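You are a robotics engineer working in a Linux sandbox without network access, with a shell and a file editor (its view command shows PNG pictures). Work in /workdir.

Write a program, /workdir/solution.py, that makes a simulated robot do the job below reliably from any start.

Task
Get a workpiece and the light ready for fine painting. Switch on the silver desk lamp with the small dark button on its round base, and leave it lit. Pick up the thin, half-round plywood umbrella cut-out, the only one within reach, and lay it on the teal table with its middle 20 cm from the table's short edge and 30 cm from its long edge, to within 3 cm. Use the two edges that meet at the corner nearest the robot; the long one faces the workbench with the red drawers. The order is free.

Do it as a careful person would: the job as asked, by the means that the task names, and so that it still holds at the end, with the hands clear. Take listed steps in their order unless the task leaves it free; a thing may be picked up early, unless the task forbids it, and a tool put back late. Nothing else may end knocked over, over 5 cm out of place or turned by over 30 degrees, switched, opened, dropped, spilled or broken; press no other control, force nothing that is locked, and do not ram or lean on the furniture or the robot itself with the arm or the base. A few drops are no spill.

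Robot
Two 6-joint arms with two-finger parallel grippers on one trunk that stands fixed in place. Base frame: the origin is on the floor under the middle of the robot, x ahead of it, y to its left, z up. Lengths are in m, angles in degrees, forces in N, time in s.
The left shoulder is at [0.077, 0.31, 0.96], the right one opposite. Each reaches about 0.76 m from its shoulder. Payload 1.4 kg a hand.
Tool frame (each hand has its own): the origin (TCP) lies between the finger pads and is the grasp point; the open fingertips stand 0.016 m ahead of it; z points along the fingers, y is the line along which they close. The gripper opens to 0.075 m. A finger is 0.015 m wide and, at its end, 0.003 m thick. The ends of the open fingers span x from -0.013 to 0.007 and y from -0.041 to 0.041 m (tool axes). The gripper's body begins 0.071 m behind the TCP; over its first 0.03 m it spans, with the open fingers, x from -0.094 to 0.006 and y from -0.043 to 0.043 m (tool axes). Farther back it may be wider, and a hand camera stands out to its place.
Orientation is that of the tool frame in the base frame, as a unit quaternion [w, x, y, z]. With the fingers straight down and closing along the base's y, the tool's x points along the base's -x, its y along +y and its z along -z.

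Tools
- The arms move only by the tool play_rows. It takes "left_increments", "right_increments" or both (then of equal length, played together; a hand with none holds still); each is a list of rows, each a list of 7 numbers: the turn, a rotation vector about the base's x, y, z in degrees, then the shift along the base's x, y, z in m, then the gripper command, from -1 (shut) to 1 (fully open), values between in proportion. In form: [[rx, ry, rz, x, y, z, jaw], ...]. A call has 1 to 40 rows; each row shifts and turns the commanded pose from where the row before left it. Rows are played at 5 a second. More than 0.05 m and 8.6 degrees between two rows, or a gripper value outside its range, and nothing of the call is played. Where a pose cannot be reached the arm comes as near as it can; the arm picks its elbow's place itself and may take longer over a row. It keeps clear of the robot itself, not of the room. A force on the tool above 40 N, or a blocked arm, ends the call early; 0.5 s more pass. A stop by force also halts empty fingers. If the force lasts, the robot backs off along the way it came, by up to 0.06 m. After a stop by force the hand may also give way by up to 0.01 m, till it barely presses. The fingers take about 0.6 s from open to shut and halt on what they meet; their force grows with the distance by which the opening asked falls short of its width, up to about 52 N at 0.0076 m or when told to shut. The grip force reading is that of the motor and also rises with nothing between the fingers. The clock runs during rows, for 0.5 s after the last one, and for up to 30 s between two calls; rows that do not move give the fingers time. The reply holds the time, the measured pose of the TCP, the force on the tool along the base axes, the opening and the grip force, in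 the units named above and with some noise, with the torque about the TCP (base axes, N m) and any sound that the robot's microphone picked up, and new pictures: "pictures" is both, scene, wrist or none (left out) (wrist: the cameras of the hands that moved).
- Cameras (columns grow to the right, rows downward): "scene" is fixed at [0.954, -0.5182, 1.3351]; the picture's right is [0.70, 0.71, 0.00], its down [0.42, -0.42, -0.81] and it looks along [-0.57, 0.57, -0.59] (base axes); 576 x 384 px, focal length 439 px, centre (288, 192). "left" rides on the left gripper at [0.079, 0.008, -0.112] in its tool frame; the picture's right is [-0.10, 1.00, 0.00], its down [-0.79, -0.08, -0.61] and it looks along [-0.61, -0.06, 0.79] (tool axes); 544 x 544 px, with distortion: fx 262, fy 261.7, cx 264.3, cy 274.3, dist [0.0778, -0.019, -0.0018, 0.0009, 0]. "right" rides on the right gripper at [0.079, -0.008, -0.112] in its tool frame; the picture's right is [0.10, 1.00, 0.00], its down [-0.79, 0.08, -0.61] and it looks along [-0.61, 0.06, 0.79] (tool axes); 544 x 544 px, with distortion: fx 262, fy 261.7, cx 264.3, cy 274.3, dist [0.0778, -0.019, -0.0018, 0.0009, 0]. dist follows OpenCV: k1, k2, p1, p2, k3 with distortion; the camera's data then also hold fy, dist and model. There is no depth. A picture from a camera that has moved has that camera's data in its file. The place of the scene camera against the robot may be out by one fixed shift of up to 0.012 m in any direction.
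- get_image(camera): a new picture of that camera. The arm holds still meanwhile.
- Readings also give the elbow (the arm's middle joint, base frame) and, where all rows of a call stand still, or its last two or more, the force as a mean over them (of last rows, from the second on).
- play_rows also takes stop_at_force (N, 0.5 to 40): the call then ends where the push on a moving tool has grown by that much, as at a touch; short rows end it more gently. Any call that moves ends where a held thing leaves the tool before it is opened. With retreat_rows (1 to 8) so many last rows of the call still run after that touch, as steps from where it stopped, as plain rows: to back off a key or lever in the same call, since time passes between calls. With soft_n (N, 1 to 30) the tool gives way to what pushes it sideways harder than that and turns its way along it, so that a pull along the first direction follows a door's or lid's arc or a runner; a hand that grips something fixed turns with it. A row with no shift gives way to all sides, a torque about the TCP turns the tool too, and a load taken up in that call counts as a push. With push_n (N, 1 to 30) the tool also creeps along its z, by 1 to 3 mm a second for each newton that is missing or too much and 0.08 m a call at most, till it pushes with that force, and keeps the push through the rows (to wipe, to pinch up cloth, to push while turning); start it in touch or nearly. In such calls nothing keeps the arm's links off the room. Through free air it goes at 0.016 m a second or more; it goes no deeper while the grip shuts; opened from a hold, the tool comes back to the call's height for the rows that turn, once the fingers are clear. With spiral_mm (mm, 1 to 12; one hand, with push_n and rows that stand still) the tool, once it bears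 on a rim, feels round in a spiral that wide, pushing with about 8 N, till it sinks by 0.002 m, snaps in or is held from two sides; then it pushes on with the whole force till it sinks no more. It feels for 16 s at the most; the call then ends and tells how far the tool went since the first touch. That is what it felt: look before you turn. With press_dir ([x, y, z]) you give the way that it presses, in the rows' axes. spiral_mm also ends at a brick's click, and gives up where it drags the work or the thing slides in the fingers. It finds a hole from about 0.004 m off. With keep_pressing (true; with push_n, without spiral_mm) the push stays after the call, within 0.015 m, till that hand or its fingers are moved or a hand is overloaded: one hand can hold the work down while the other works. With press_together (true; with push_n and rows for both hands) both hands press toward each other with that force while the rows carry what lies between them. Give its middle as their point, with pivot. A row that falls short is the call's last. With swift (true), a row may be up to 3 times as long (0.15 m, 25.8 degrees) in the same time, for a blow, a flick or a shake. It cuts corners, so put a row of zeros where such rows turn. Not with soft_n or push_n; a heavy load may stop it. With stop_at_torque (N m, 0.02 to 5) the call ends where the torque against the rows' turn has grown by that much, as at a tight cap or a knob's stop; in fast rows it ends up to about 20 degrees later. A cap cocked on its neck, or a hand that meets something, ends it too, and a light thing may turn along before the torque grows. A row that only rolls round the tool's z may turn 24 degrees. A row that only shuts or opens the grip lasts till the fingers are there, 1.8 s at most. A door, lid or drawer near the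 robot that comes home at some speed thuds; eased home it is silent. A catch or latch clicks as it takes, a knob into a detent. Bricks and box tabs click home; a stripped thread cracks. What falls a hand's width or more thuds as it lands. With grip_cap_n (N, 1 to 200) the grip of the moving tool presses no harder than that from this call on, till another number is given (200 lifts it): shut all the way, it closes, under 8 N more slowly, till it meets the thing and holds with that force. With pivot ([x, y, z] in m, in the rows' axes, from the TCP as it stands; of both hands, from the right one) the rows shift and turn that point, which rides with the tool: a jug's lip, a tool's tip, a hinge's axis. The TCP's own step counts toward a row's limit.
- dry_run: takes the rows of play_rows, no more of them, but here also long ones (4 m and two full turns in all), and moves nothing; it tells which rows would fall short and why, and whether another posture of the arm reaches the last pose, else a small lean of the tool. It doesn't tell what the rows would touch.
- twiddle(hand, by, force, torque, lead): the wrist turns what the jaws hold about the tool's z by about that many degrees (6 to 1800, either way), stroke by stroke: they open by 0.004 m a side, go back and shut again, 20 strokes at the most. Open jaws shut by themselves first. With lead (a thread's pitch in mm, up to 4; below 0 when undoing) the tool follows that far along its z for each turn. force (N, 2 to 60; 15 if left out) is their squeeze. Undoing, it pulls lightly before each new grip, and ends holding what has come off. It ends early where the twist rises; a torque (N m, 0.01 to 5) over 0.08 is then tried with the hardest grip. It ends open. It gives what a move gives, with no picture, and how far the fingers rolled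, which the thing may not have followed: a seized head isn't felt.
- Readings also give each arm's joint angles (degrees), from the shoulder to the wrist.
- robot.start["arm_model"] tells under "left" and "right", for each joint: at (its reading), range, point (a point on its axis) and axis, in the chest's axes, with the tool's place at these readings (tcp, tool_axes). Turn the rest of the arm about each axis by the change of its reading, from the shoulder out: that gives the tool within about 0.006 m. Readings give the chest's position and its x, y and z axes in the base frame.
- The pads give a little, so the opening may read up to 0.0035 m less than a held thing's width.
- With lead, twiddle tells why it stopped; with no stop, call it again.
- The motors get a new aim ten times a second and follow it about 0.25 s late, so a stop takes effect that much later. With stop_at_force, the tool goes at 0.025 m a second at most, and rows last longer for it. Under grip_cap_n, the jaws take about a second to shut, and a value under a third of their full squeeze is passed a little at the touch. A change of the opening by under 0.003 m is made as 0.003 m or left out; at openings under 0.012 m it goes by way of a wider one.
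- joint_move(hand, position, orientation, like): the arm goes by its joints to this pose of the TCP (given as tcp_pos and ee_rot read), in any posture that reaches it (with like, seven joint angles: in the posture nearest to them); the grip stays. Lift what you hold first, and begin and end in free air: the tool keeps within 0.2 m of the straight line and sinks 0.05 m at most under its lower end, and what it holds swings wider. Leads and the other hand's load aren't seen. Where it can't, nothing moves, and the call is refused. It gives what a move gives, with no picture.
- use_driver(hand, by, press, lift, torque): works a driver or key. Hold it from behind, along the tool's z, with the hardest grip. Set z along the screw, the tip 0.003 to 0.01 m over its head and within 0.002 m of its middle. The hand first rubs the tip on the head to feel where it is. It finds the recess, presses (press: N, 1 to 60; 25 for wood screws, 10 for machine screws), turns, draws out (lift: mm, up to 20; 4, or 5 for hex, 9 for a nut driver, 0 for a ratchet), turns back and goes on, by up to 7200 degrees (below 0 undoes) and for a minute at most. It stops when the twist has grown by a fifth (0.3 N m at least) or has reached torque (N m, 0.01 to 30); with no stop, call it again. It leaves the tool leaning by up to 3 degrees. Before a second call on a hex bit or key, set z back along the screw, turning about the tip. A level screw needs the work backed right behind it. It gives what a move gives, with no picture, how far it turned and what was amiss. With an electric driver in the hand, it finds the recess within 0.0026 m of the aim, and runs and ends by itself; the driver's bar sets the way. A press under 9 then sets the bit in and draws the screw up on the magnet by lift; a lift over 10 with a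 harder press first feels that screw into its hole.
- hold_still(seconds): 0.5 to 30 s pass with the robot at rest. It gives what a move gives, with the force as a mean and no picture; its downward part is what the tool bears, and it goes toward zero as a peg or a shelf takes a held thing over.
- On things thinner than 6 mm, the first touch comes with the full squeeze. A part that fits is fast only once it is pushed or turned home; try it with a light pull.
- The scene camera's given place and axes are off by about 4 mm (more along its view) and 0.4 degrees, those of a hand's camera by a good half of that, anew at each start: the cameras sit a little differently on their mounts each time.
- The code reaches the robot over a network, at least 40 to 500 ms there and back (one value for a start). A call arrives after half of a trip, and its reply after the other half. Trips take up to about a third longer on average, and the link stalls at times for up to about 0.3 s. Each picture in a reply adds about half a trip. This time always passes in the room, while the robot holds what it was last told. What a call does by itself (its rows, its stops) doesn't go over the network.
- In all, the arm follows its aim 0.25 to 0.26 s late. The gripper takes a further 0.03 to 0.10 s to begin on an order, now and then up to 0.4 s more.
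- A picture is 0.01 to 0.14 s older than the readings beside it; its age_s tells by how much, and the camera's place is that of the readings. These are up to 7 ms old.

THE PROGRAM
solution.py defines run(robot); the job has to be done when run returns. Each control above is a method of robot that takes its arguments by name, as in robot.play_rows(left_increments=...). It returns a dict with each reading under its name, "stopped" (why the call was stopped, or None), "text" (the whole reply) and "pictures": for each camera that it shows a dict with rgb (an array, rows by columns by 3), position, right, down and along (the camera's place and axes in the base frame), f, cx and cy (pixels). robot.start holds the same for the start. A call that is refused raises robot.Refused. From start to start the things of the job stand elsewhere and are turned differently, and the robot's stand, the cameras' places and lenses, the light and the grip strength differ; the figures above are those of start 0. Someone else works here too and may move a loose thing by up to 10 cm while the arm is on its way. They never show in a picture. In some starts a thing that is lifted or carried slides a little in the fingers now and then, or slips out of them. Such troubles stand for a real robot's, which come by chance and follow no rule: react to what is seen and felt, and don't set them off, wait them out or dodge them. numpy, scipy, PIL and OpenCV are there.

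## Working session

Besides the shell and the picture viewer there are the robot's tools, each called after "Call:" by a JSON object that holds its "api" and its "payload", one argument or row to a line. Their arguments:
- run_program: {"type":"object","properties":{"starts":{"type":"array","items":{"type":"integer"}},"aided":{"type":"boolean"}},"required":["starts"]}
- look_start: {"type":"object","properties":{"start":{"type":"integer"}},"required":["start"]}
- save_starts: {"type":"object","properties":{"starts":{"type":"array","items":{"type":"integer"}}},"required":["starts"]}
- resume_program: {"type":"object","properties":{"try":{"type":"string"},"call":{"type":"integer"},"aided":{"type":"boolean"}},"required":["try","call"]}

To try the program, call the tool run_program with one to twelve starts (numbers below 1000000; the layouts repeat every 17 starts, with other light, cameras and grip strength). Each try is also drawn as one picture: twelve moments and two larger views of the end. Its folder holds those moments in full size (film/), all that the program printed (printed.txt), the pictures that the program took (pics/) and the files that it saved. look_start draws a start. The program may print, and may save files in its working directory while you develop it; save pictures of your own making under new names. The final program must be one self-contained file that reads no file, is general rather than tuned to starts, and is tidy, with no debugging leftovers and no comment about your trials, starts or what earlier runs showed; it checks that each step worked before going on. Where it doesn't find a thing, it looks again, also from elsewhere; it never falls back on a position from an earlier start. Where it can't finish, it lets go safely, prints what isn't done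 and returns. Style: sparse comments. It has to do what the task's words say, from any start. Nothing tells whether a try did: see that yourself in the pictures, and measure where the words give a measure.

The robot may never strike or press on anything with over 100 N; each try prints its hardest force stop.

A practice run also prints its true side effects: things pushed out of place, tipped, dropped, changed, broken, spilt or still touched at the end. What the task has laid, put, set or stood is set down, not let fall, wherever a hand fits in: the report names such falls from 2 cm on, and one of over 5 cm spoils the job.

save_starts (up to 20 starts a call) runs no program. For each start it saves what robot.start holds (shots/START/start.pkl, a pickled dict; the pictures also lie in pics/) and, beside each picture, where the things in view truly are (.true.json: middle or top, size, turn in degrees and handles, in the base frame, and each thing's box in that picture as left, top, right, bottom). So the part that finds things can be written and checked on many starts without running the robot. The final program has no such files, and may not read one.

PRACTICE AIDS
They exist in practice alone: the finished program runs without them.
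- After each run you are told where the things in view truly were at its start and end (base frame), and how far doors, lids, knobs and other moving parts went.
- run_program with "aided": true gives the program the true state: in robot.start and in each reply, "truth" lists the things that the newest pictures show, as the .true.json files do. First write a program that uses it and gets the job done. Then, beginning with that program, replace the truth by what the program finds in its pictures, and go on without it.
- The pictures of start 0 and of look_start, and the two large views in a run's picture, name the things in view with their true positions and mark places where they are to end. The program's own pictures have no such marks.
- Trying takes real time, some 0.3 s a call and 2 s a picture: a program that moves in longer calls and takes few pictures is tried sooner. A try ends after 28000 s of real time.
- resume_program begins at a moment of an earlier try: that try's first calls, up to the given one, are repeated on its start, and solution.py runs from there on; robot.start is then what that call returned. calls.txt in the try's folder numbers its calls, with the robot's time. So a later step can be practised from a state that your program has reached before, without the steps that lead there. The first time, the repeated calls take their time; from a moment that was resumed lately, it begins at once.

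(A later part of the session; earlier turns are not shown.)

```bash
cd /workdir; ls; ls dev; ls runs | tail -20; wc -l dev/*.py; cat dev/per.py
```

```text
dev
out
pics
runs
shots
solution.py
start0
__pycache__
ba.pkl
ba.py
cl2.py
clear.py
common.py
exp_face.py
fr.py
kin.py
lampv.py
lib.py
m1.py
mont.py
outl.py
per.py
per2.py
per3.py
pr.sh
raw_outline.npy
reach.py
shape.py
side.py
side2.py
summ.py
t1.py
t10.py
t2.py
t3.py
t4.py
t5.py
t6.py
t7.py
t8.py
t9.py
tmpl.py
vis.py
007_start7
008_start5
010_start14
011_start0
012_start2
013_start6
014_start9
015_start0
016_start2
017_start2
021_start101
021_start103
021_start108
021_start111
021_start134
021_start139
021_start146
021_start149
021_start17
021_start29
   56 dev/ba.py
   17 dev/cl2.py
   43 dev/clear.py
   45 dev/common.py
   52 dev/exp_face.py
   11 dev/fr.py
   32 dev/kin.py
   13 dev/lampv.py
   80 dev/lib.py
    8 dev/m1.py
   13 dev/mont.py
   22 dev/outl.py
  187 dev/per.py
   78 dev/per2.py
   65 dev/per3.py
   12 dev/reach.py
   14 dev/shape.py
   16 dev/side.py
   16 dev/side2.py
   19 dev/summ.py
   10 dev/t1.py
   23 dev/t10.py
   15 dev/t2.py
   15 dev/t3.py
   10 dev/t4.py
   16 dev/t5.py
   15 dev/t6.py
    9 dev/t7.py
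   19 dev/t8.py
   14 dev/t9.py
   28 dev/tmpl.py
   63 dev/vis.py
 1036 total
import cv2
import numpy as np
from scipy.interpolate import CubicSpline
from scipy.optimize import least_squares
from scipy.spatial.transform import Rotation

TEAL = np.array([125.0, 182.0, 194.0])
THICK = 0.003
# The cut-out's edge in mm from its middle: the arc, then the three scallops.
OUTLINE = [
    [(-93.6, -40.5), (-92.3, -28.7), (-90.5, -17), (-87.9, -5.4), (-84.2, 5.9), (-79.2, 16.5),
     (-72.2, 26), (-63.5, 34), (-53.3, 40.3), (-42.2, 44.6), (-30.6, 47.8), (-18.8, 49.2),
     (-6.9, 47.9), (4.7, 45.1), (16.1, 41.6), (26.9, 36.6), (37.1, 30.4), (46.8, 23.4),
     (56.3, 16.2), (65, 8), (73.1, -0.8), (80.5, -10.3), (86.7, -20.5), (92.5, -31.1),
     (96.1, -42.7)],
    [(92.9, -45), (85.6, -38.8), (77.6, -33.2), (68.2, -29.9), (58.4, -29.8), (48.8, -31.5),
     (39.9, -35.2), (32.7, -41.5), (28.5, -49.9)],
    [(27.4, -48.9), (19.8, -40.3), (9.7, -34.2), (-1.8, -32.6), (-13.1, -33.1), (-22.9, -38.9),
     (-31.3, -46.5)],
    [(-31.3, -45.7), (-39, -39.6), (-47, -33.5), (-56.7, -30.3), (-66.9, -30.1), (-76.3, -33.3),
     (-84.4, -39), (-91.2, -46.2)],
]


def rotation(vector):
    return Rotation.from_rotvec(vector).as_matrix()


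def spin(degrees):
    return rotation([0, 0, np.radians(degrees)])


def rotvec(R):
    return Rotation.from_matrix(R).as_rotvec()


def heading(v):
    return np.degrees(np.arctan2(v[1], v[0]))


def unit(v):
    return v / (np.linalg.norm(v, axis=-1, keepdims=True) + 1e-12)


def outline_samples(step=0.002):
    points, normals = [], []
    for curve in OUTLINE:
        knots = np.c_[np.array(curve) / 1000, np.zeros(len(curve))]
        t = np.r_[0, np.cumsum(np.linalg.norm(np.diff(knots, axis=0), axis=1))]
        spline, u = CubicSpline(t, knots), np.arange(step / 2, t[-1], step)
        points.append(spline(u))
        normals.append(np.cross([0, 0, 1], unit(spline(u, 1))))
    return np.vstack(points), np.vstack(normals)


EDGE, EDGE_NORMAL = outline_samples()


def sample(image, uv):
    uv = uv.astype(np.float32)
    return cv2.remap(image, uv[..., 0], uv[..., 1], cv2.INTER_LINEAR)


def warmth(c):
    return (c[..., 0] - c[..., 2]) / (c[..., 0] + c[..., 2] + 10)


class View:
    """A picture with its camera, colour-balanced on the teal table."""

    def __init__(self, picture):
        self.position = np.array(picture["position"], float)
        self.axes = np.c_[picture["right"], picture["down"], picture["along"]]
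        self.focal = np.array([picture["f"], picture.get("fy", picture["f"])])
        self.centre = np.array([picture["cx"], picture["cy"]])
        self.dist = np.array(picture.get("dist", np.zeros(5)), float)
        self.raw = np.asarray(picture["rgb"], np.float32)
        soft = cv2.GaussianBlur(self.raw, (0, 0), 1.0)
        r, g, b = np.moveaxis(soft, 2, 0)
        cloth = (g > 1.2 * r) & (b > 1.2 * r) & (b < 1.3 * g) & (g > 90)
        gain = TEAL / np.median(soft[cloth], 0) if cloth.sum() > 500 else np.ones(3)
        self.image = self.raw * gain.astype(np.float32)
        soft *= gain.astype(np.float32)
        r, g, b = np.moveaxis(soft, 2, 0)
        warm = warmth(soft)
        self.teal = (warm < -0.09) & (g > 1.15 * r) & (b < 1.35 * g) & (g > 95)
        self.wood = (warm > 0.02) & (warm < 0.25) & (g > 125) & (g > b) & (r > 0.98 * g)

    def project(self, points):
        d = (points - self.position) @ self.axes
        x, y = np.moveaxis(d[..., :2] / np.maximum(d[..., 2:], 1e-3), -1, 0)
        k1, k2, p1, p2, k3 = self.dist
        r2 = np.minimum(x * x + y * y, 3.0)
        g = 1 + r2 * (k1 + r2 * (k2 + r2 * k3))
        bent = [x * g + 2 * p1 * x * y + p2 * (r2 + 2 * x * x),
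                y * g + p1 * (r2 + 2 * y * y) + 2 * p2 * x * y]
        return np.clip(np.stack(bent, -1) * self.focal + self.centre, -1e4, 1e4)

    def rays(self, uv):
        flat = ((np.asarray(uv, float) - self.centre) / self.focal).reshape(-1, 1, 2)
        flat = cv2.undistortPoints(flat, np.eye(3), self.dist).reshape(-1, 2)
        return unit(np.c_[flat, np.ones(len(flat))] @ self.axes.T)

    def on_level(self, uv, z):
        d = self.rays(uv)
        return self.position + d * (z - self.position[2]) / d[:, 2:]

    def inside(self, uv, margin=0):
        size = np.array(self.raw.shape[1::-1])
        return ((uv >= margin) & (uv <= size - 1 - margin)).all(-1)

    def from_above(self, image, origin, axes, half, cell):
        ticks = np.arange(-round(half / cell), round(half / cell) + 1) * cell
        x, y = np.meshgrid(ticks, ticks)
        points = origin + x[..., None] * axes[:, 0] + y[..., None] * axes[:, 1]
        return sample(image.astype(np.float32), self.project(points)), points


def search_cutout(view, origin, axes, half):
    """The pose on the given plane at which the outline best covers wood amid teal."""
    cell, n = 0.003, 42
    evidence, points = view.from_above(np.dstack([view.wood, view.teal]), origin, axes, half, cell)
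    wood, teal = evidence[..., 0].copy(), evidence[..., 1].copy()
    best = (-np.inf,)
    for yaw in range(0, 360, 5):
        body = np.zeros((2 * n + 1, 2 * n + 1), np.uint8)
        corners = (EDGE @ spin(yaw).T)[:, :2] / cell + n
        cv2.fillPoly(body, [np.round(corners * 16).astype(np.int32)], 1, shift=4)
        ring = (cv2.dilate(body, np.ones((9, 9), np.uint8)) - body).astype(np.float32)
        body = body.astype(np.float32)
        score = (cv2.filter2D(wood, -1, body - 1.5 * ring, borderType=cv2.BORDER_CONSTANT)
                 + cv2.filter2D(teal, -1, 0.2 * ring - body, borderType=cv2.BORDER_CONSTANT))
        at = np.unravel_index(score.argmax(), score.shape)
        best = max(best, (score[at] / body.sum(), yaw, at))
    return points[best[2]], axes @ spin(best[1]), best[0]


def cutout_edges(view, origin, axes, reach):
    """Where the wood's top face ends in the picture, near each point of the outline."""
    points = origin + EDGE @ axes.T
    uv = view.project(points)
    tangent = unit(view.project(points + 5e-4 * np.cross(EDGE_NORMAL, [0, 0, 1]) @ axes.T) - uv)
    normal = tangent[:, ::-1] * [-1, 1]
    outward = view.project(points + 5e-4 * EDGE_NORMAL @ axes.T) - uv
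    normal *= np.sign((outward * normal).sum(1))[:, None]
    steps = np.arange(-reach - 4, reach + 4.01, 0.5)
    line = uv[:, None] + steps[:, None] * normal[:, None]
    c = sum(sample(view.image, line + k * tangent[:, None]) for k in (-1, 0, 1)) / 3
    face = sample(view.image, view.project(origin + 0.6 * EDGE @ axes.T)[None])[0]
    light = max(120, np.percentile(face[:, 0] * (warmth(face) > 0.01), 75))
    m = len(steps) - 16
    inner = (c[:, 2:2 + m] + c[:, 4:4 + m]) / 2
    change = (c[:, 11:11 + m] + c[:, 12:12 + m]) / 2 - inner
    drop = np.maximum(-change[..., 0], 0) + np.maximum(change[..., 2] - change[..., 0], 0) / 2
    score = (np.linalg.norm(c[:, 9:9 + m] - c[:, 7:7 + m], axis=2)
             * np.clip((warmth(inner) + 0.02) / 0.06, 0, 1)
             * np.clip((inner[..., 0] / light - 0.55) / 0.2, 0, 1)
             * np.clip(4 * drop / light, 0, 1)
             * (1 - 0.4 * (steps[8:8 + m] / reach) ** 2))
    i, j = np.arange(len(uv)), score.argmax(1)
    window = c[i[:, None], j[:, None] + np.arange(4, 13)]
    slope = np.clip(np.diff((window * change[i, j][:, None]).sum(2), axis=1), 0, None) ** 2
    offset = steps[j + 8] + slope @ np.arange(-1.75, 2, 0.5) / (slope.sum(1) + 1e-9)
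    near, far = inner[i, j] + change[i, j], c[i, j + 16]
    finger = (far.max(1) < 0.5 * light) & (warmth(far) < 0.03) & (warmth(near) < 0.05)
    found = uv + offset[:, None] * normal
    return found, normal, (score[i, j] > 0.06 * light) & ~finger & view.inside(found, 4)


def fit_cutout(view, origin, axes, reaches, slack=(0.03, 0.03, 0.03, 0.1, 0.1, 0.1)):
    """Refines the pose of the top face; also gives the share of the outline that agrees."""
    slack, x = np.array(slack), np.zeros(6)

    def pose(x):
        return origin + x[:3] * slack[:3], rotation(x[3:] * slack[3:]) @ axes

    for reach in reaches:
        found, normal, ok = cutout_edges(view, *pose(x), reach)

        def misfit(x):
            o, R = pose(x)
            miss = ((view.project(o + EDGE[ok] @ R.T) - found[ok]) * normal[ok]).sum(1)
            return np.r_[miss, x * reach / 3]

        result = least_squares(misfit, x, loss="cauchy", f_scale=reach / 5, max_nfev=25)
        x = result.x
    return *pose(x), np.sum(np.abs(result.fun[:-6]) < 1) / len(EDGE)
```

```bash
cd /workdir; cat dev/per2.py; echo ------; cat dev/per3.py; echo ------; cat dev/kin.py; echo -----; cat dev/side.py; echo -----; cat dev/lib.py
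```

```text
from per import *
TOP = 0.76
UP = np.array([0.0, 0.0, 1.0])
BASE_RADIUS = 0.085
BUTTON_RADIUS = 0.0065
BUTTON_OFFSET = 0.056
BUTTON_HEIGHT = 0.025


def find_table(view):
    """The near corner, and axes along the long edge (x) and off it, away from the table (y)."""
    mask = cv2.morphologyEx(view.teal.astype(np.uint8), cv2.MORPH_OPEN, np.ones((3, 3)))
    contours = cv2.findContours(mask, cv2.RETR_EXTERNAL, cv2.CHAIN_APPROX_NONE)[0]
    contours = [c[:, 0] for c in contours if cv2.contourArea(c) > 300]
    if not contours:
        return None
    points, inward = [], []
    for uv in contours:
        p = view.on_level(uv, TOP)
        keep = view.inside(uv, 3)
        points.append(p[keep])
        inward.append(np.cross(UP, unit(np.roll(p, -5, 0) - np.roll(p, 5, 0)))[keep])
    points, inward = np.vstack(points), np.vstack(inward)

    def edge(direction):
        facing = points[inward @ direction > 0.95]
        depth = facing @ direction
        near = np.abs(depth[:, None] - depth) < 0.004
        return facing[near[near.sum(1).argmax()]] if len(facing) else facing

    pairs = [(edge(spin(yaw)[:, 0]), edge(-spin(yaw)[:, 1]), yaw) for yaw in np.arange(0, 90, 1.0)]
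    short, long, yaw = max(pairs, key=lambda pair: len(pair[0]) * len(pair[1]))
    if min(len(short), len(long)) < 40:
        return None

    def misfit(x):
        axes = spin(x[2])
        return np.r_[(short - [*x[:2], TOP]) @ axes[:, 0], (long - [*x[:2], TOP]) @ axes[:, 1]]

    x = least_squares(misfit, [0, 0, yaw]).x
    return np.array([*x[:2], TOP]), spin(x[2]), len(short), len(long)


def disc(radius, size):
    ticks = np.arange(-size, size + 1)
    return (np.hypot(*np.meshgrid(ticks, ticks)) <= radius).astype(np.float32)


def find_lamp_base(view, corner, axes):
    cell = 0.003
    evidence, points = view.from_above(np.dstack([view.teal, view.image.min(2) > 0]),
                                       corner + axes @ [0.25, -0.25, 0.012], axes, 0.36, cell)
    teal, seen = evidence[..., 0].copy(), evidence[..., 1]
    local = (points - corner) @ axes
    on_table = (local[..., 0] > 0) & (local[..., 1] < 0)
    radius = BASE_RADIUS / cell
    body, ring = disc(radius - 1, 36), disc(radius + 6, 36) - disc(radius + 1, 36)
    score = (cv2.filter2D(teal + 0.5 * ~on_table, -1, ring / ring.sum())
             - 2 * cv2.filter2D(np.maximum(teal, 1 - on_table * seen), -1, body / body.sum()))
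    at = np.unravel_index(score.argmax(), score.shape)
    return points[at], score[at]


def find_button(view, around, half):
    """The round dark spot amid bare metal that stands out most, at the height of `around`."""
    cell = 0.0008
    picture, points = view.from_above(np.dstack([view.image.mean(2), view.teal]), around, np.eye(3), half, cell)
    light = np.log(cv2.GaussianBlur(picture[..., 0], (0, 0), 1.5) + 10)
    radius = BUTTON_RADIUS / cell
    ring = disc(radius + 7, 16) - disc(radius + 5, 16)
    core = disc(0.55 * radius, 16)
    score = (cv2.erode(light, ring.astype(np.uint8)) - cv2.filter2D(light, -1, core / core.sum())
             - cv2.filter2D(picture[..., 1], -1, ring / ring.sum()))
    score = cv2.GaussianBlur(score, (0, 0), 1.5)
    score[np.linalg.norm(points - around, axis=2) > half - 0.012] = -1
    at = np.unravel_index(score.argmax(), score.shape)
    s2=score.copy();s2[np.linalg.norm(points-points[at],axis=2)<0.012]=-1
    return points[at], score[at], s2.max()
------
from per import *
from per2 import disc,TOP,UP,BASE_RADIUS,BUTTON_RADIUS,find_button
SLAB=0.042
def turn(view,E,about):
    view.position=about+E@(view.position-about);view.axes=E@view.axes
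def upright(normal):
    axis=np.cross(normal,UP)
    return rotation(unit(axis)*np.arctan2(np.linalg.norm(axis),normal[2]))
def cloth(view):
    soft=cv2.GaussianBlur(view.image,(0,0),1.0);r,g,b=np.moveaxis(soft,2,0)
    return (warmth(soft)<-0.09)&(g>1.15*r)&(b<1.3*g)&(g>45)
def search(view, origin, axes, half, yaws=range(0,360,5)):
    cell, n = 0.003, 42
    evidence, points = view.from_above(np.dstack([view.wood, view.teal]), origin, axes, half+n*cell, cell)
    wood, teal = evidence[..., 0].copy(), evidence[..., 1].copy()
    best = (-np.inf,)
    for yaw in yaws:
        body = np.zeros((2 * n + 1, 2 * n + 1), np.uint8)
        corners = (EDGE @ spin(yaw).T)[:, :2] / cell + n
        cv2.fillPoly(body, [np.round(corners * 16).astype(np.int32)], 1, shift=4)
        ring = (cv2.dilate(body, np.ones((9, 9), np.uint8)) - body).astype(np.float32)
        body = body.astype(np.float32)
        score = (cv2.filter2D(wood, -1, body - 1.5 * ring) + cv2.filter2D(teal, -1, 0.2 * ring - body))[n:-n,n:-n]
        at = np.unravel_index(score.argmax(), score.shape)
        best = max(best, (score[at] / body.sum(), yaw, at))
    return points[n:-n,n:-n][best[2]], axes @ spin(best[1]), best[0]
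def find_edges(view, top, yaws, near, radius=0.6):
    mask = cv2.morphologyEx(cloth(view).astype(np.uint8), cv2.MORPH_OPEN, np.ones((3, 3)))
    points, inward = [np.zeros((0,3))], [np.zeros((0,3))]
    for contour in cv2.findContours(mask, cv2.RETR_EXTERNAL, cv2.CHAIN_APPROX_NONE)[0]:
        uv=contour[:,0]
        p = view.on_level(uv, top)
        keep = view.inside(uv, 3)&(view.rays(uv)[:,2]<-0.2)&(np.linalg.norm(p-near,axis=1)<radius)&(len(uv)>100)
        points.append(p[keep])
        inward.append(np.cross(UP, unit(np.roll(p, -5, 0) - np.roll(p, 5, 0)))[keep])
    points, inward = np.vstack(points), np.vstack(inward)
    def edge(direction):
        facing = points[inward @ direction > 0.95]
        depth = facing @ direction
        close = np.abs(depth[:, None] - depth) < 0.003
        return facing[close[close.sum(1).argmax()]] if len(facing) else facing
    yaw=max(yaws,key=lambda yaw:len(edge(spin(yaw)[:, 0]))+len(edge(-spin(yaw)[:, 1])))
    lines=[edge(spin(yaw)[:, 0]),edge(-spin(yaw)[:, 1])]
    def misfit(x):
        return np.concatenate([(l-l.mean(0))@spin(x[0])[:,k] for k,l in enumerate(lines) if len(l)]+[[0]])
    yaw=least_squares(misfit,[yaw]).x[0]
    out=[]
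    for l,d in zip(lines,(spin(yaw)[:,0],-spin(yaw)[:,1])):
        if len(l)<20: out.append((None,len(l)));continue
        m=l.mean(0);beyond=max(0,(m-view.position)@d)
        out.append((m+d*beyond*SLAB/(view.position[2]-top),len(l)))
    return yaw,out
def find_lamp_base(view, corner, axes):
    cell = 0.003
    evidence, points = view.from_above(np.dstack([view.teal, np.ones_like(view.teal)]),
                                       corner + axes @ [0.15, -0.15, 0.012], axes, 0.25, cell)
    teal, seen = evidence[..., 0].copy(), evidence[..., 1]
    local = (points - corner) @ axes
    on_table = (local[..., 0] > 0) & (local[..., 1] < 0)
    radius = BASE_RADIUS / cell
    body, ring = disc(radius - 1, 36), disc(radius + 6, 36) - disc(radius + 1, 36)
    score = (cv2.filter2D(teal + 0.5 * ~on_table, -1, ring / ring.sum())
             - 2 * cv2.filter2D(np.maximum(teal, 1 - on_table * seen), -1, body / body.sum()))
    at = np.unravel_index(score.argmax(), score.shape)
    return points[at], score[at]
------
import numpy as np
from scipy.spatial.transform import Rotation as Rot
from scipy.optimize import least_squares
ACT=[0,1,3,4,5,6]
def rv(v): return Rot.from_rotvec(v).as_matrix()
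class Kin:
    def __init__(s,start,hand):
        m=start['arm_model'][hand]
        C=np.array(start['chest axes']).T; c=np.array(start['chest position'])
        s.at=np.array(m['at']);s.rng=np.array(m['range'])
        s.pt=np.array(m['point'])@C.T+c; s.ax=np.array(m['axis'])@C.T
        s.tcp=C@np.array(m['tcp'])+c; s.R=C@np.array(m['tool_axes']).T
    def fk(s,q):
        R=np.eye(3);t=np.zeros(3);pts=[];axs=[]
        for j in ACT:
            pts.append(R@s.pt[j]+t);axs.append(R@s.ax[j])
            r=rv(s.ax[j]/np.linalg.norm(s.ax[j])*np.radians(q[j]-s.at[j]))
            t=R@(s.pt[j]-r@s.pt[j])+t;R=R@r
        return R@s.tcp+t,R@s.R,np.array(pts),np.array(axs)
    def ik(s,p,R,q0=None):
        q=np.array(s.at if q0 is None else q0,float)
        for it in range(60):
            pp,RR,pts,axs=s.fk(q)
            e=np.r_[p-pp,0.2*Rot.from_matrix(R@RR.T).as_rotvec()]
            if np.linalg.norm(e)<1e-5:break
            J=np.r_[np.cross(axs,pp-pts).T,0.2*axs.T]
            d=np.degrees(np.linalg.solve(J.T@J+1e-4*np.eye(6),J.T@e))
            q[ACT]+=d*min(1,20/np.abs(d).max())
            q=np.clip(q,s.rng[:,0],s.rng[:,1])
        return q,np.linalg.norm(e)
def tool(yaw,tilt,roll=0):
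    return Rot.from_euler('ZYX',[yaw,-tilt,roll],degrees=True).as_matrix()@np.diag([-1.,1,-1])
-----
from common import *
from kin import *
def side(yaw,pitch,sgn):
    z=Rot.from_euler('ZY',[yaw,pitch],degrees=True).apply([1,0,0]);up=Rot.from_euler('ZY',[yaw,pitch],degrees=True).apply([0,0,1])
    y=sgn*up;return np.c_[np.cross(y,z),y,z]
if __name__=='__main__':
  for i in (0,1,3,2,10):
    s,T=load(i);k=Kin(s,'right');c=corner(T)
    if i==0: print(k.rng, k.at, k.pt, k.ax, k.tcp)
    for sgn in (-1,1):
      q=k.at.copy();q[6]=-sgn*60;q[4]=20
      for name,u,w,z,yaw,pitch in [('pre',-0.10,0.45,0,45,0),('grasp',-0.025,0.45,0,45,0),('carry',0.05,0.37,0.06,45,12),('lay',0.13,0.3,0.04,45,14),('out',0.11,0.3,0.02,45,45)]:
        p=c+u*U+w*W+[0,0,z]
        q,e=k.ik(p,side(yaw,pitch,sgn),q)
        pts=k.fk(q)[2]
        print(i,sgn,name,q.round(0),round(e,4),'elbow',pts[2].round(2),'j5',pts[3].round(2))
-----
import numpy as np, pickle
from scipy.spatial.transform import Rotation as Rot
from kin import *
from per import View,search_cutout,fit_cutout
np.set_printoptions(precision=4, suppress=True, linewidth=200)
LOG=open('log.txt','w',buffering=1)
def log(*a): print(*a,file=LOG)
def quat(q): return Rot.from_quat([q[1],q[2],q[3],q[0]]).as_matrix()
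DEAD=np.array([0.2,0.8,1e-9,0.3,0.25,0.32,0.22])
class Arm:
    def __init__(s,robot,hand):
        s.robot=robot;s.h=hand;s.jaw=1.0;s.verbose=False
        s.kin=Kin(robot.start,hand)
        s.take(robot.start);s.cp=s.p.copy();s.cR=s.R.copy();s.side=np.zeros(7);s.cq=s.q.copy();s.bias=np.zeros(7)
    def take(s,r):
        s.r=r;h=s.h
        s.p=np.array(r[h+'_tcp_pos']);s.R=quat(r[h+'_ee_rot']);s.F=np.array(r[h+'_ft_force'])
        s.w=r[h+'_gripper_width'];s.q=s.kin.ik(s.p,s.R,r[h+'_joint angles'])[0]
        if 'truth' in r: s.truth={t['name']:t for t in r['truth']}
    def log(s,tag=''):
        log(tag,'t',s.r['t'],'p',s.p,'err',((s.p-s.cp)*1000).round(1),'rot',np.degrees(Rot.from_matrix(s.R@s.cR.T).as_rotvec()).round(1),'F',s.F,'w',s.w,'g',s.r[s.h+'_grip_force'],s.r['stopped'])
    def go(s,p=None,R=None,jaw=None,step=0.03,ang=6,rest=1,tag='',free=False,**kw):
        p=s.cp if p is None else np.array(p,float);R=s.cR if R is None else R
        if jaw is not None:s.jaw=jaw
        d=p-s.cp;w=np.degrees(Rot.from_matrix(R@s.cR.T).as_rotvec())
        n=int(max(1,np.ceil(np.linalg.norm(d)/step),np.ceil(np.linalg.norm(w)/ang)))
        cq,e=s.kin.ik(p,R,s.cq)
        if e>1e-3: raise RuntimeError('UNREACHABLE %s %s'%(p,e))
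        rows=[[*(w/n),*(d/n),s.jaw]]*n+[[0,0,0,0,0,0,s.jaw]]*rest
        rows=[[float(x) for x in r] for r in rows]
        r=s.robot.play_rows(**{s.h+'_increments':rows},**kw)
        q0=s.q
        s.take(r);s.cp=p;s.cR=R;s.cq=cq
        if free:
            moved=np.abs(s.q-q0)>0.4
            s.bias=np.where(moved,0.5*s.bias+0.5*(cq-s.q-np.sign(s.q-q0)*DEAD),s.bias)
        if s.verbose: s.log(tag)
        extra=[l for l in r['text'].split('\n') if not l.startswith(('t:','left_','right_','chest','right joints','left joints'))]
        if extra: log('   TEXT',extra)
        if r['stopped']:
            s.cp=s.p.copy();s.cR=s.R.copy()
        return r
    def fine(s,p,R,free=True,extra=0,**kw):
        q,e=s.kin.ik(p,R,s.q)
        d=q-s.q
        side=np.clip((s.cq-s.q-s.bias)/DEAD,-1,1)
        pull=np.clip(d/0.1,-1,1)
        pull=pull+(1-np.abs(pull))*side
        bias=s.cq-s.q-side*DEAD if free else s.bias
        cp,cR,_,_=s.kin.fk(q+bias+pull*DEAD)
        r=s.go(cp-[0,0,extra],cR,free=free,**kw)
        log('     fine err',((s.p-p)*1000).round(1),np.degrees(Rot.from_matrix(s.R@R.T).as_rotvec()).round(1),'bias',s.bias[ACT].round(2))
        return r
TIP=np.array([0.005,0,0.016])
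class Exp:
    def __init__(s,robot,a):
        s.a=a;u=a.truth['wooden umbrella'];s.tip=TIP
        s.o=np.array(u['centre']);s.o[2]=0.763;s.R=rv([0,0,np.radians(u['yaw'])])
    def want(s,G,Rg):
        Rt=s.R@Rg
        return s.o+s.R@(np.array(G)/1000.)-Rt@s.tip,Rt
    def move(s,G,Rg,**kw):
        p,Rt=s.want(G,Rg)
        return s.look(s.a.fine(p,Rt,pictures='wrist',**kw))
    def step(s,d,pictures='wrist',**kw):
        return s.look(s.a.go(s.a.cp+s.R@np.array(d)/1000.,pictures=pictures,**kw))
    def look(s,r):
        a=s.a
        v=View(r['pictures']['right'])
        o,R,g=fit_cutout(v,s.o,s.R,(25,16,10,6,4,3))
        if g<0.5:
            o2,R2,sc=search_cutout(v,s.o,s.R,0.2)
            o2,R2,g2=fit_cutout(v,o2,R2,(25,16,10,6,4,3))
            log('   search',sc,g,g2)
            if g2>g: o,R,g=o2,R2,g2
        info=dict(good=g)
        if info['good']>0.35: s.o,s.R=o,R
        s.tips=tips=[s.R.T@(a.p+a.R@(TIP+[0,k*a.w/2,0])-s.o)*1000 for k in(-1,1)]
        u=a.truth.get('wooden umbrella',{})
        log('   fit',np.degrees(Rot.from_matrix(s.R).as_rotvec()).round(1),round(info['good'],2),'tips',tips[0].round(1),tips[1].round(1),'w',a.w,'true',u.get('centre'),u.get('yaw'),u.get('tilt'))
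```

```bash
cd /workdir; cat dev/exp_face.py; echo ------; cat solution.py; echo ------; cat dev/common.py; echo -----; cat dev/clear.py
```

```text
import sys,os
sys.path.insert(0,'/workdir/dev')
from lib import *
from side import side
from per import *
from common import U,W
Z=np.array([0,0,1.])
def run(robot):
    a=Arm(robot,'right');a.verbose=True
    c=np.array(a.truth['craft table']['centre']);c[2]=0.76;c=c-1.1*U-0.674*W
    T=lambda u,w,z:c+u*U+w*W+z*Z
    def um():
        t=a.truth['wooden umbrella'];p=np.array(t['centre'])-c
        log('   UMB',round(p@U,4),round(p@W,4),round(p[2],4),t['yaw'],t.get('tilt'))
        return p@U,p@W
    def fit(r):
        t=a.truth['wooden umbrella'];o=np.array(t['centre']);o[2]=0.763;R=spin(t['yaw'])
        v=View(r['pictures']['right'])
        o2,R2,g=fit_cutout(v,o,R,(25,16,10,6,4,3))
        E=R@R2.T
        X=a.p+E@(o2-a.p)
        log('   FIT',round(g,2),'E',np.degrees(rotvec(E)).round(1),'off',((X-o)*1000).round(1))
        return E,X-o
    u,w=um()
    a.go([0.36,-0.24,0.93],side(30,75,1),jaw=-1)
    Rd=side(30,64,1)
    r=a.fine(T(u-0.04,w,0.06),Rd,pictures='both');E,off=fit(r);u,w=um()
    c0=c.copy();T=lambda u,w,z:c0+off+u*U+w*W+z*Z
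    S=lambda y,p:E.T@side(y,p,1)
    Rd=S(30,64)
    r=a.fine(T(u-0.02,w,0.03),Rd,pictures='both');fit(r);u,w=um()
    r=a.fine(T(u-0.02,w,-0.002),Rd,pictures='both',step=0.006,free=False);fit(r);u,w=um()
    goal=a.p+(0.043-u)*U
    for i in range(3):
        d=goal-a.p;d[2]=0
        r=a.go(a.cp+d,step=0.008,pictures='both',rest=1);u,w=um()
    r=a.fine(a.p+0.04*Z,Rd,step=0.01,pictures='both',free=False);fit(r);u,w=um()
    r=a.fine(T(-0.05,w,0.05),S(45,35),pictures='both',jaw=1);fit(r);u,w=um()
    a.fine(T(-0.085,w,0.04),S(45,20))
    r=a.fine(T(-0.08,w,0.008),S(45,14),pictures='both');u,w=um()
    r=a.fine(T(-0.024,w,0.008),S(45,14),pictures='both',step=0.01);u,w=um()
    n=8;rows=[[0,0,0,0,0,0.045/n,max(-1,1-2*(i+1)/n)] for i in range(n)]+[[0,0,0,0,0,0,-1]]*2
    r=robot.play_rows(right_increments=rows,pictures='both');a.take(r);a.cp=a.cp+0.045*Z;a.jaw=-1;a.log('closed');u1,w1=um()
    g=a.p-T(u1,w1,0);g[2]=0
    r=a.go(a.cp+0.03*Z+0.03*U,step=0.01,pictures='both');um()
    r=a.fine(T(0.2,0.3,0.085)+g,S(45,18),step=0.015,pictures='both');um()
    r=a.fine(T(0.2,0.3,0.055)+g,S(45,18),step=0.008,pictures='both');um()
    tip=a.p+a.R@[0,0,0.016]
    for k,(z,pitch,op,back) in enumerate([(0.04,24,0.02,0),(0.025,32,0.04,0.005),(0.01,42,0.06,0.012),(0.003,45,0.06,0.025),(0.003,45,0.06,0.05)]):
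        R=S(45,pitch);t=tip-back*U;t[2]=T(0,0,z)[2]
        r=a.fine(t-R@[0,-op/2,0.016],R,jaw=op/0.0375-1,step=0.008,ang=3,pictures='both');um()
    r=a.go(a.cp+0.06*Z-0.03*U,pictures='both');fit(r);um()
------
import sys,os,pickle
sys.path.insert(0,'/workdir/dev')
from lib import *
from side import side
from per import *
from common import U,W
Z=np.array([0,0,1.])
def run(robot):
    a=Arm(robot,'right');l=Arm(robot,'left');D={}
    c=np.array(a.truth['craft table']['centre']);c[2]=0.76;c=c-1.1*U-0.674*W
    b=np.array(a.truth['desk lamp switch']['handles'][0])
    T=lambda u,w,z:c+u*U+w*W+z*Z
    def keep(n,arm,r):
        assert not r['stopped']
        D[n]=dict(pic=r['pictures'][arm.h],p=arm.p,R=arm.R,c=c,b=b,umb=arm.truth.get('wooden umbrella'),q=arm.q)
    p=np.array(a.truth['wooden umbrella']['centre'])-c;u,w=p@U,p@W
    for n,(uu,ww,z,yaw,tilt) in dict(C=(0,0.28,0.16,45,10),A=(-0.04,0.29,0.12,45,20),B=(0.03,0.31,0.09,45,20)).items():
        keep(n,a,a.go(T(uu,ww,z),tool(yaw,tilt),jaw=-1,pictures='wrist'))
    p=T(max(0.06,u-0.04),w,0.07);yaw=heading(p-[0.06,-0.3,0])+8
    keep('N',a,a.fine(p,side(yaw,60,1),pictures='wrist'))
    a.go(T(-0.05,0.38,0.12),side(45,50,1))
    R=tool(0,4,-24);out=spin(80)[:,0]
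    B=lambda d:b+np.array(d)-R@[0,0,0.016]
    l.go(l.p+0.05*out,jaw=-1)
    keep('L1',l,l.go(B(0.05*out+0.10*Z),R,pictures='wrist'))
    keep('L2',l,l.fine(B(0.01*out+0.05*Z),R,pictures='wrist'))
    keep('L3',l,l.fine(B(0.025*Z),R,pictures='wrist'))
    pickle.dump(D,open('data.pkl','wb'))
------
import pickle, json, numpy as np, cv2, glob, sys
np.set_printoptions(precision=4, suppress=True, linewidth=200)
def load(i):
    s=pickle.load(open(f'/workdir/shots/{i}/start.pkl','rb'))
    T={}
    for c in ('scene','left','right'):
        for t in json.load(open(f'/workdir/shots/{i}/pics/000_{c}.true.json'))['things']:
            T.setdefault(t['name'],t)
    return s,T
def proj(p,P):
    P=np.asarray(P,float)
    d=P-np.asarray(p['position'])
    x=d@np.asarray(p['right']);y=d@np.asarray(p['down']);z=d@np.asarray(p['along'])
    z=np.maximum(z,1e-3)
    x=x/z;y=y/z
    if 'dist' in p:
        k1,k2,p1,p2,k3=p['dist'];r2=np.minimum(x*x+y*y,3.0)
        g=1+k1*r2+k2*r2*r2+k3*r2**3
        x,y=x*g+2*p1*x*y+p2*(r2+2*x*x),y*g+p1*(r2+2*y*y)+2*p2*x*y
    return np.stack([p['f']*x+p['cx'],p.get('fy',p['f'])*y+p['cy']],-1)
def ray(p,uv):
    uv=np.asarray(uv,float).reshape(-1,1,2)
    K=np.array([[p['f'],0,p['cx']],[0,p.get('fy',p['f']),p['cy']],[0,0,1]])
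    n=cv2.undistortPoints(uv,K,np.asarray(p.get('dist',np.zeros(5)),float)).reshape(-1,2)
    d=n[:,:1]*np.asarray(p['right'])+n[:,1:]*np.asarray(p['down'])+np.asarray(p['along'])
    return d/np.linalg.norm(d,axis=1,keepdims=True)
def hit(p,uv,z):
    d=ray(p,uv);o=np.asarray(p['position'])
    return o+d*((z-o[2])/d[:,2:])
U=np.array([1,1,0])/2**.5; W=np.array([1,-1,0])/2**.5
def corner(T):
    c=np.array(T['craft table']['centre']); c[2]=0.76
    return c-1.1*U-0.674*W
def rect(p,o,ex,ey,xr,yr,res):
    xs=np.arange(xr[0],xr[1],res);ys=np.arange(yr[0],yr[1],res)
    X,Y=np.meshgrid(xs,ys)
    uv=proj(p,o+X[...,None]*ex+Y[...,None]*ey).astype(np.float32)
    return cv2.remap(p['rgb'],uv[...,0],uv[...,1],cv2.INTER_CUBIC)
def loadpic(path):
    p=json.load(open(path.replace('.png','.json')))
    p={k:(np.array(v) if isinstance(v,list) else v) for k,v in p.items()}
    p['rgb']=cv2.imread(path)[:,:,::-1].copy()
    return p
import os
ALL=sorted(int(d) for d in os.listdir('/workdir/shots') if d.isdigit())
-----
from common import *
from kin import *
from per import spin
def seg(a,b,r,n=14): return [(*(np.array(a)+(np.array(b)-np.array(a))*t),r) for t in np.linspace(0,1,n)]
def lamp(o,yaw):
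    S=seg((0,0,0.04),(-0.045,0,0.27),0.018,24)+seg((-0.045,0,0.27),(0.19,0,0.42),0.018,24)+seg((0.215,0,0.39),(0.215,0,0.44),0.033,4)
    for a in np.linspace(0,2*np.pi,24,endpoint=False):
        S+=seg((0.215+0.07*np.cos(a),0.07*np.sin(a),0.32),(0.215+0.03*np.cos(a),0.03*np.sin(a),0.40),0.005,4)
    S=np.array(S);S[:,:3]=S[:,:3]@spin(yaw).T+o;return S
def others(c):
    P=lambda u,w,z:c+u*U+w*W+[0,0,z]
    return {'pot':np.array(seg(P(0.239,0.547,0.02),P(0.239,0.547,0.1),0.04,5)),
            'brush':np.array(seg(P(0.24,0.545,0.01),P(0.2,0.53,0.184),0.012,8)),
            'jug':np.array(seg(P(0.38,0.428,0.03),P(0.38,0.428,0.18),0.07,6)+seg(P(0.30,0.40,0.06),P(0.29,0.39,0.17),0.012,6)),
            'socket':np.array(seg(P(0.45,0.06,0.04),P(0.45,0.06,0.09),0.06,3))}
def arm(k,q):
    p,R,pts,ax=k.fk(q)
    t=lambda v:p+R@np.array(v)
    A={'upper':seg(pts[1],pts[2],0.045),'fore':seg(pts[2],pts[3],0.042),'wrist':seg(pts[3],pts[4],0.05,5)+seg(t((-0.044,0,-0.165)),t((-0.044,0,-0.11)),0.036,4),
       'cam':seg(t((0.079,0,-0.112)),t((0.09,0,-0.13)),0.02,2)+seg(t((0.08,0,-0.13)),t((-0.02,0,-0.13)),0.012,6),
       'body':[(*t((x,y,z)),0.008) for x in np.linspace(-0.086,-0.002,6) for y in (-0.035,0,0.035) for z in (-0.079,-0.095)]}
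    return {n:np.array(v) for n,v in A.items()}
def gap(A,S):
    return {n:round(float((np.linalg.norm(a[:,None,:3]-S[None,:,:3],axis=2)-a[:,None,3]-S[None,:,3]).min()),3) for n,a in A.items()}
def lamp_of(T):
    L=T['desk lamp'];o=np.array(L['centre'])-0.102*spin(L['yaw']-90)[:,0];o[2]=0.76
    return lamp(o,L['yaw']-90)
if __name__=='__main__':
    for i in range(17):
        s,T=load(i);k=Kin(s,'left');g=gap(arm(k,k.at),lamp_of(T));k2=Kin(s,'right');g2=gap(arm(k2,k2.at),lamp_of(T))
        print(i,min(g,key=g.get),min(g.values()),'| R',min(g2,key=g2.get),min(g2.values()))
    D=[load(i) for i in (0,1,3,2,10)]
    for yaw in (-60,-40,-20):
      for tilt in (0,15,30):
        for roll in (-10,-20,-30):
          out=[]
          for s,T in D:
            k=Kin(s,'left');R=tool(yaw,tilt,roll);b=np.array(T['desk lamp switch']['handles'][0]);m=(9,)
            for h in (0,0.06):
                q,e=k.ik(b+[0,0,h]-R@[0,0,0.016],R);g=gap(arm(k,q),lamp_of(T))
                m=min(m,(min(g.values()) if e<1e-4 else -1,min(g,key=g.get)))
            out.append('%.3f %-5s'%m)
          print(yaw,tilt,roll,'tilt %.0f'%np.degrees(np.arccos(-R[2,2])),*out)
```

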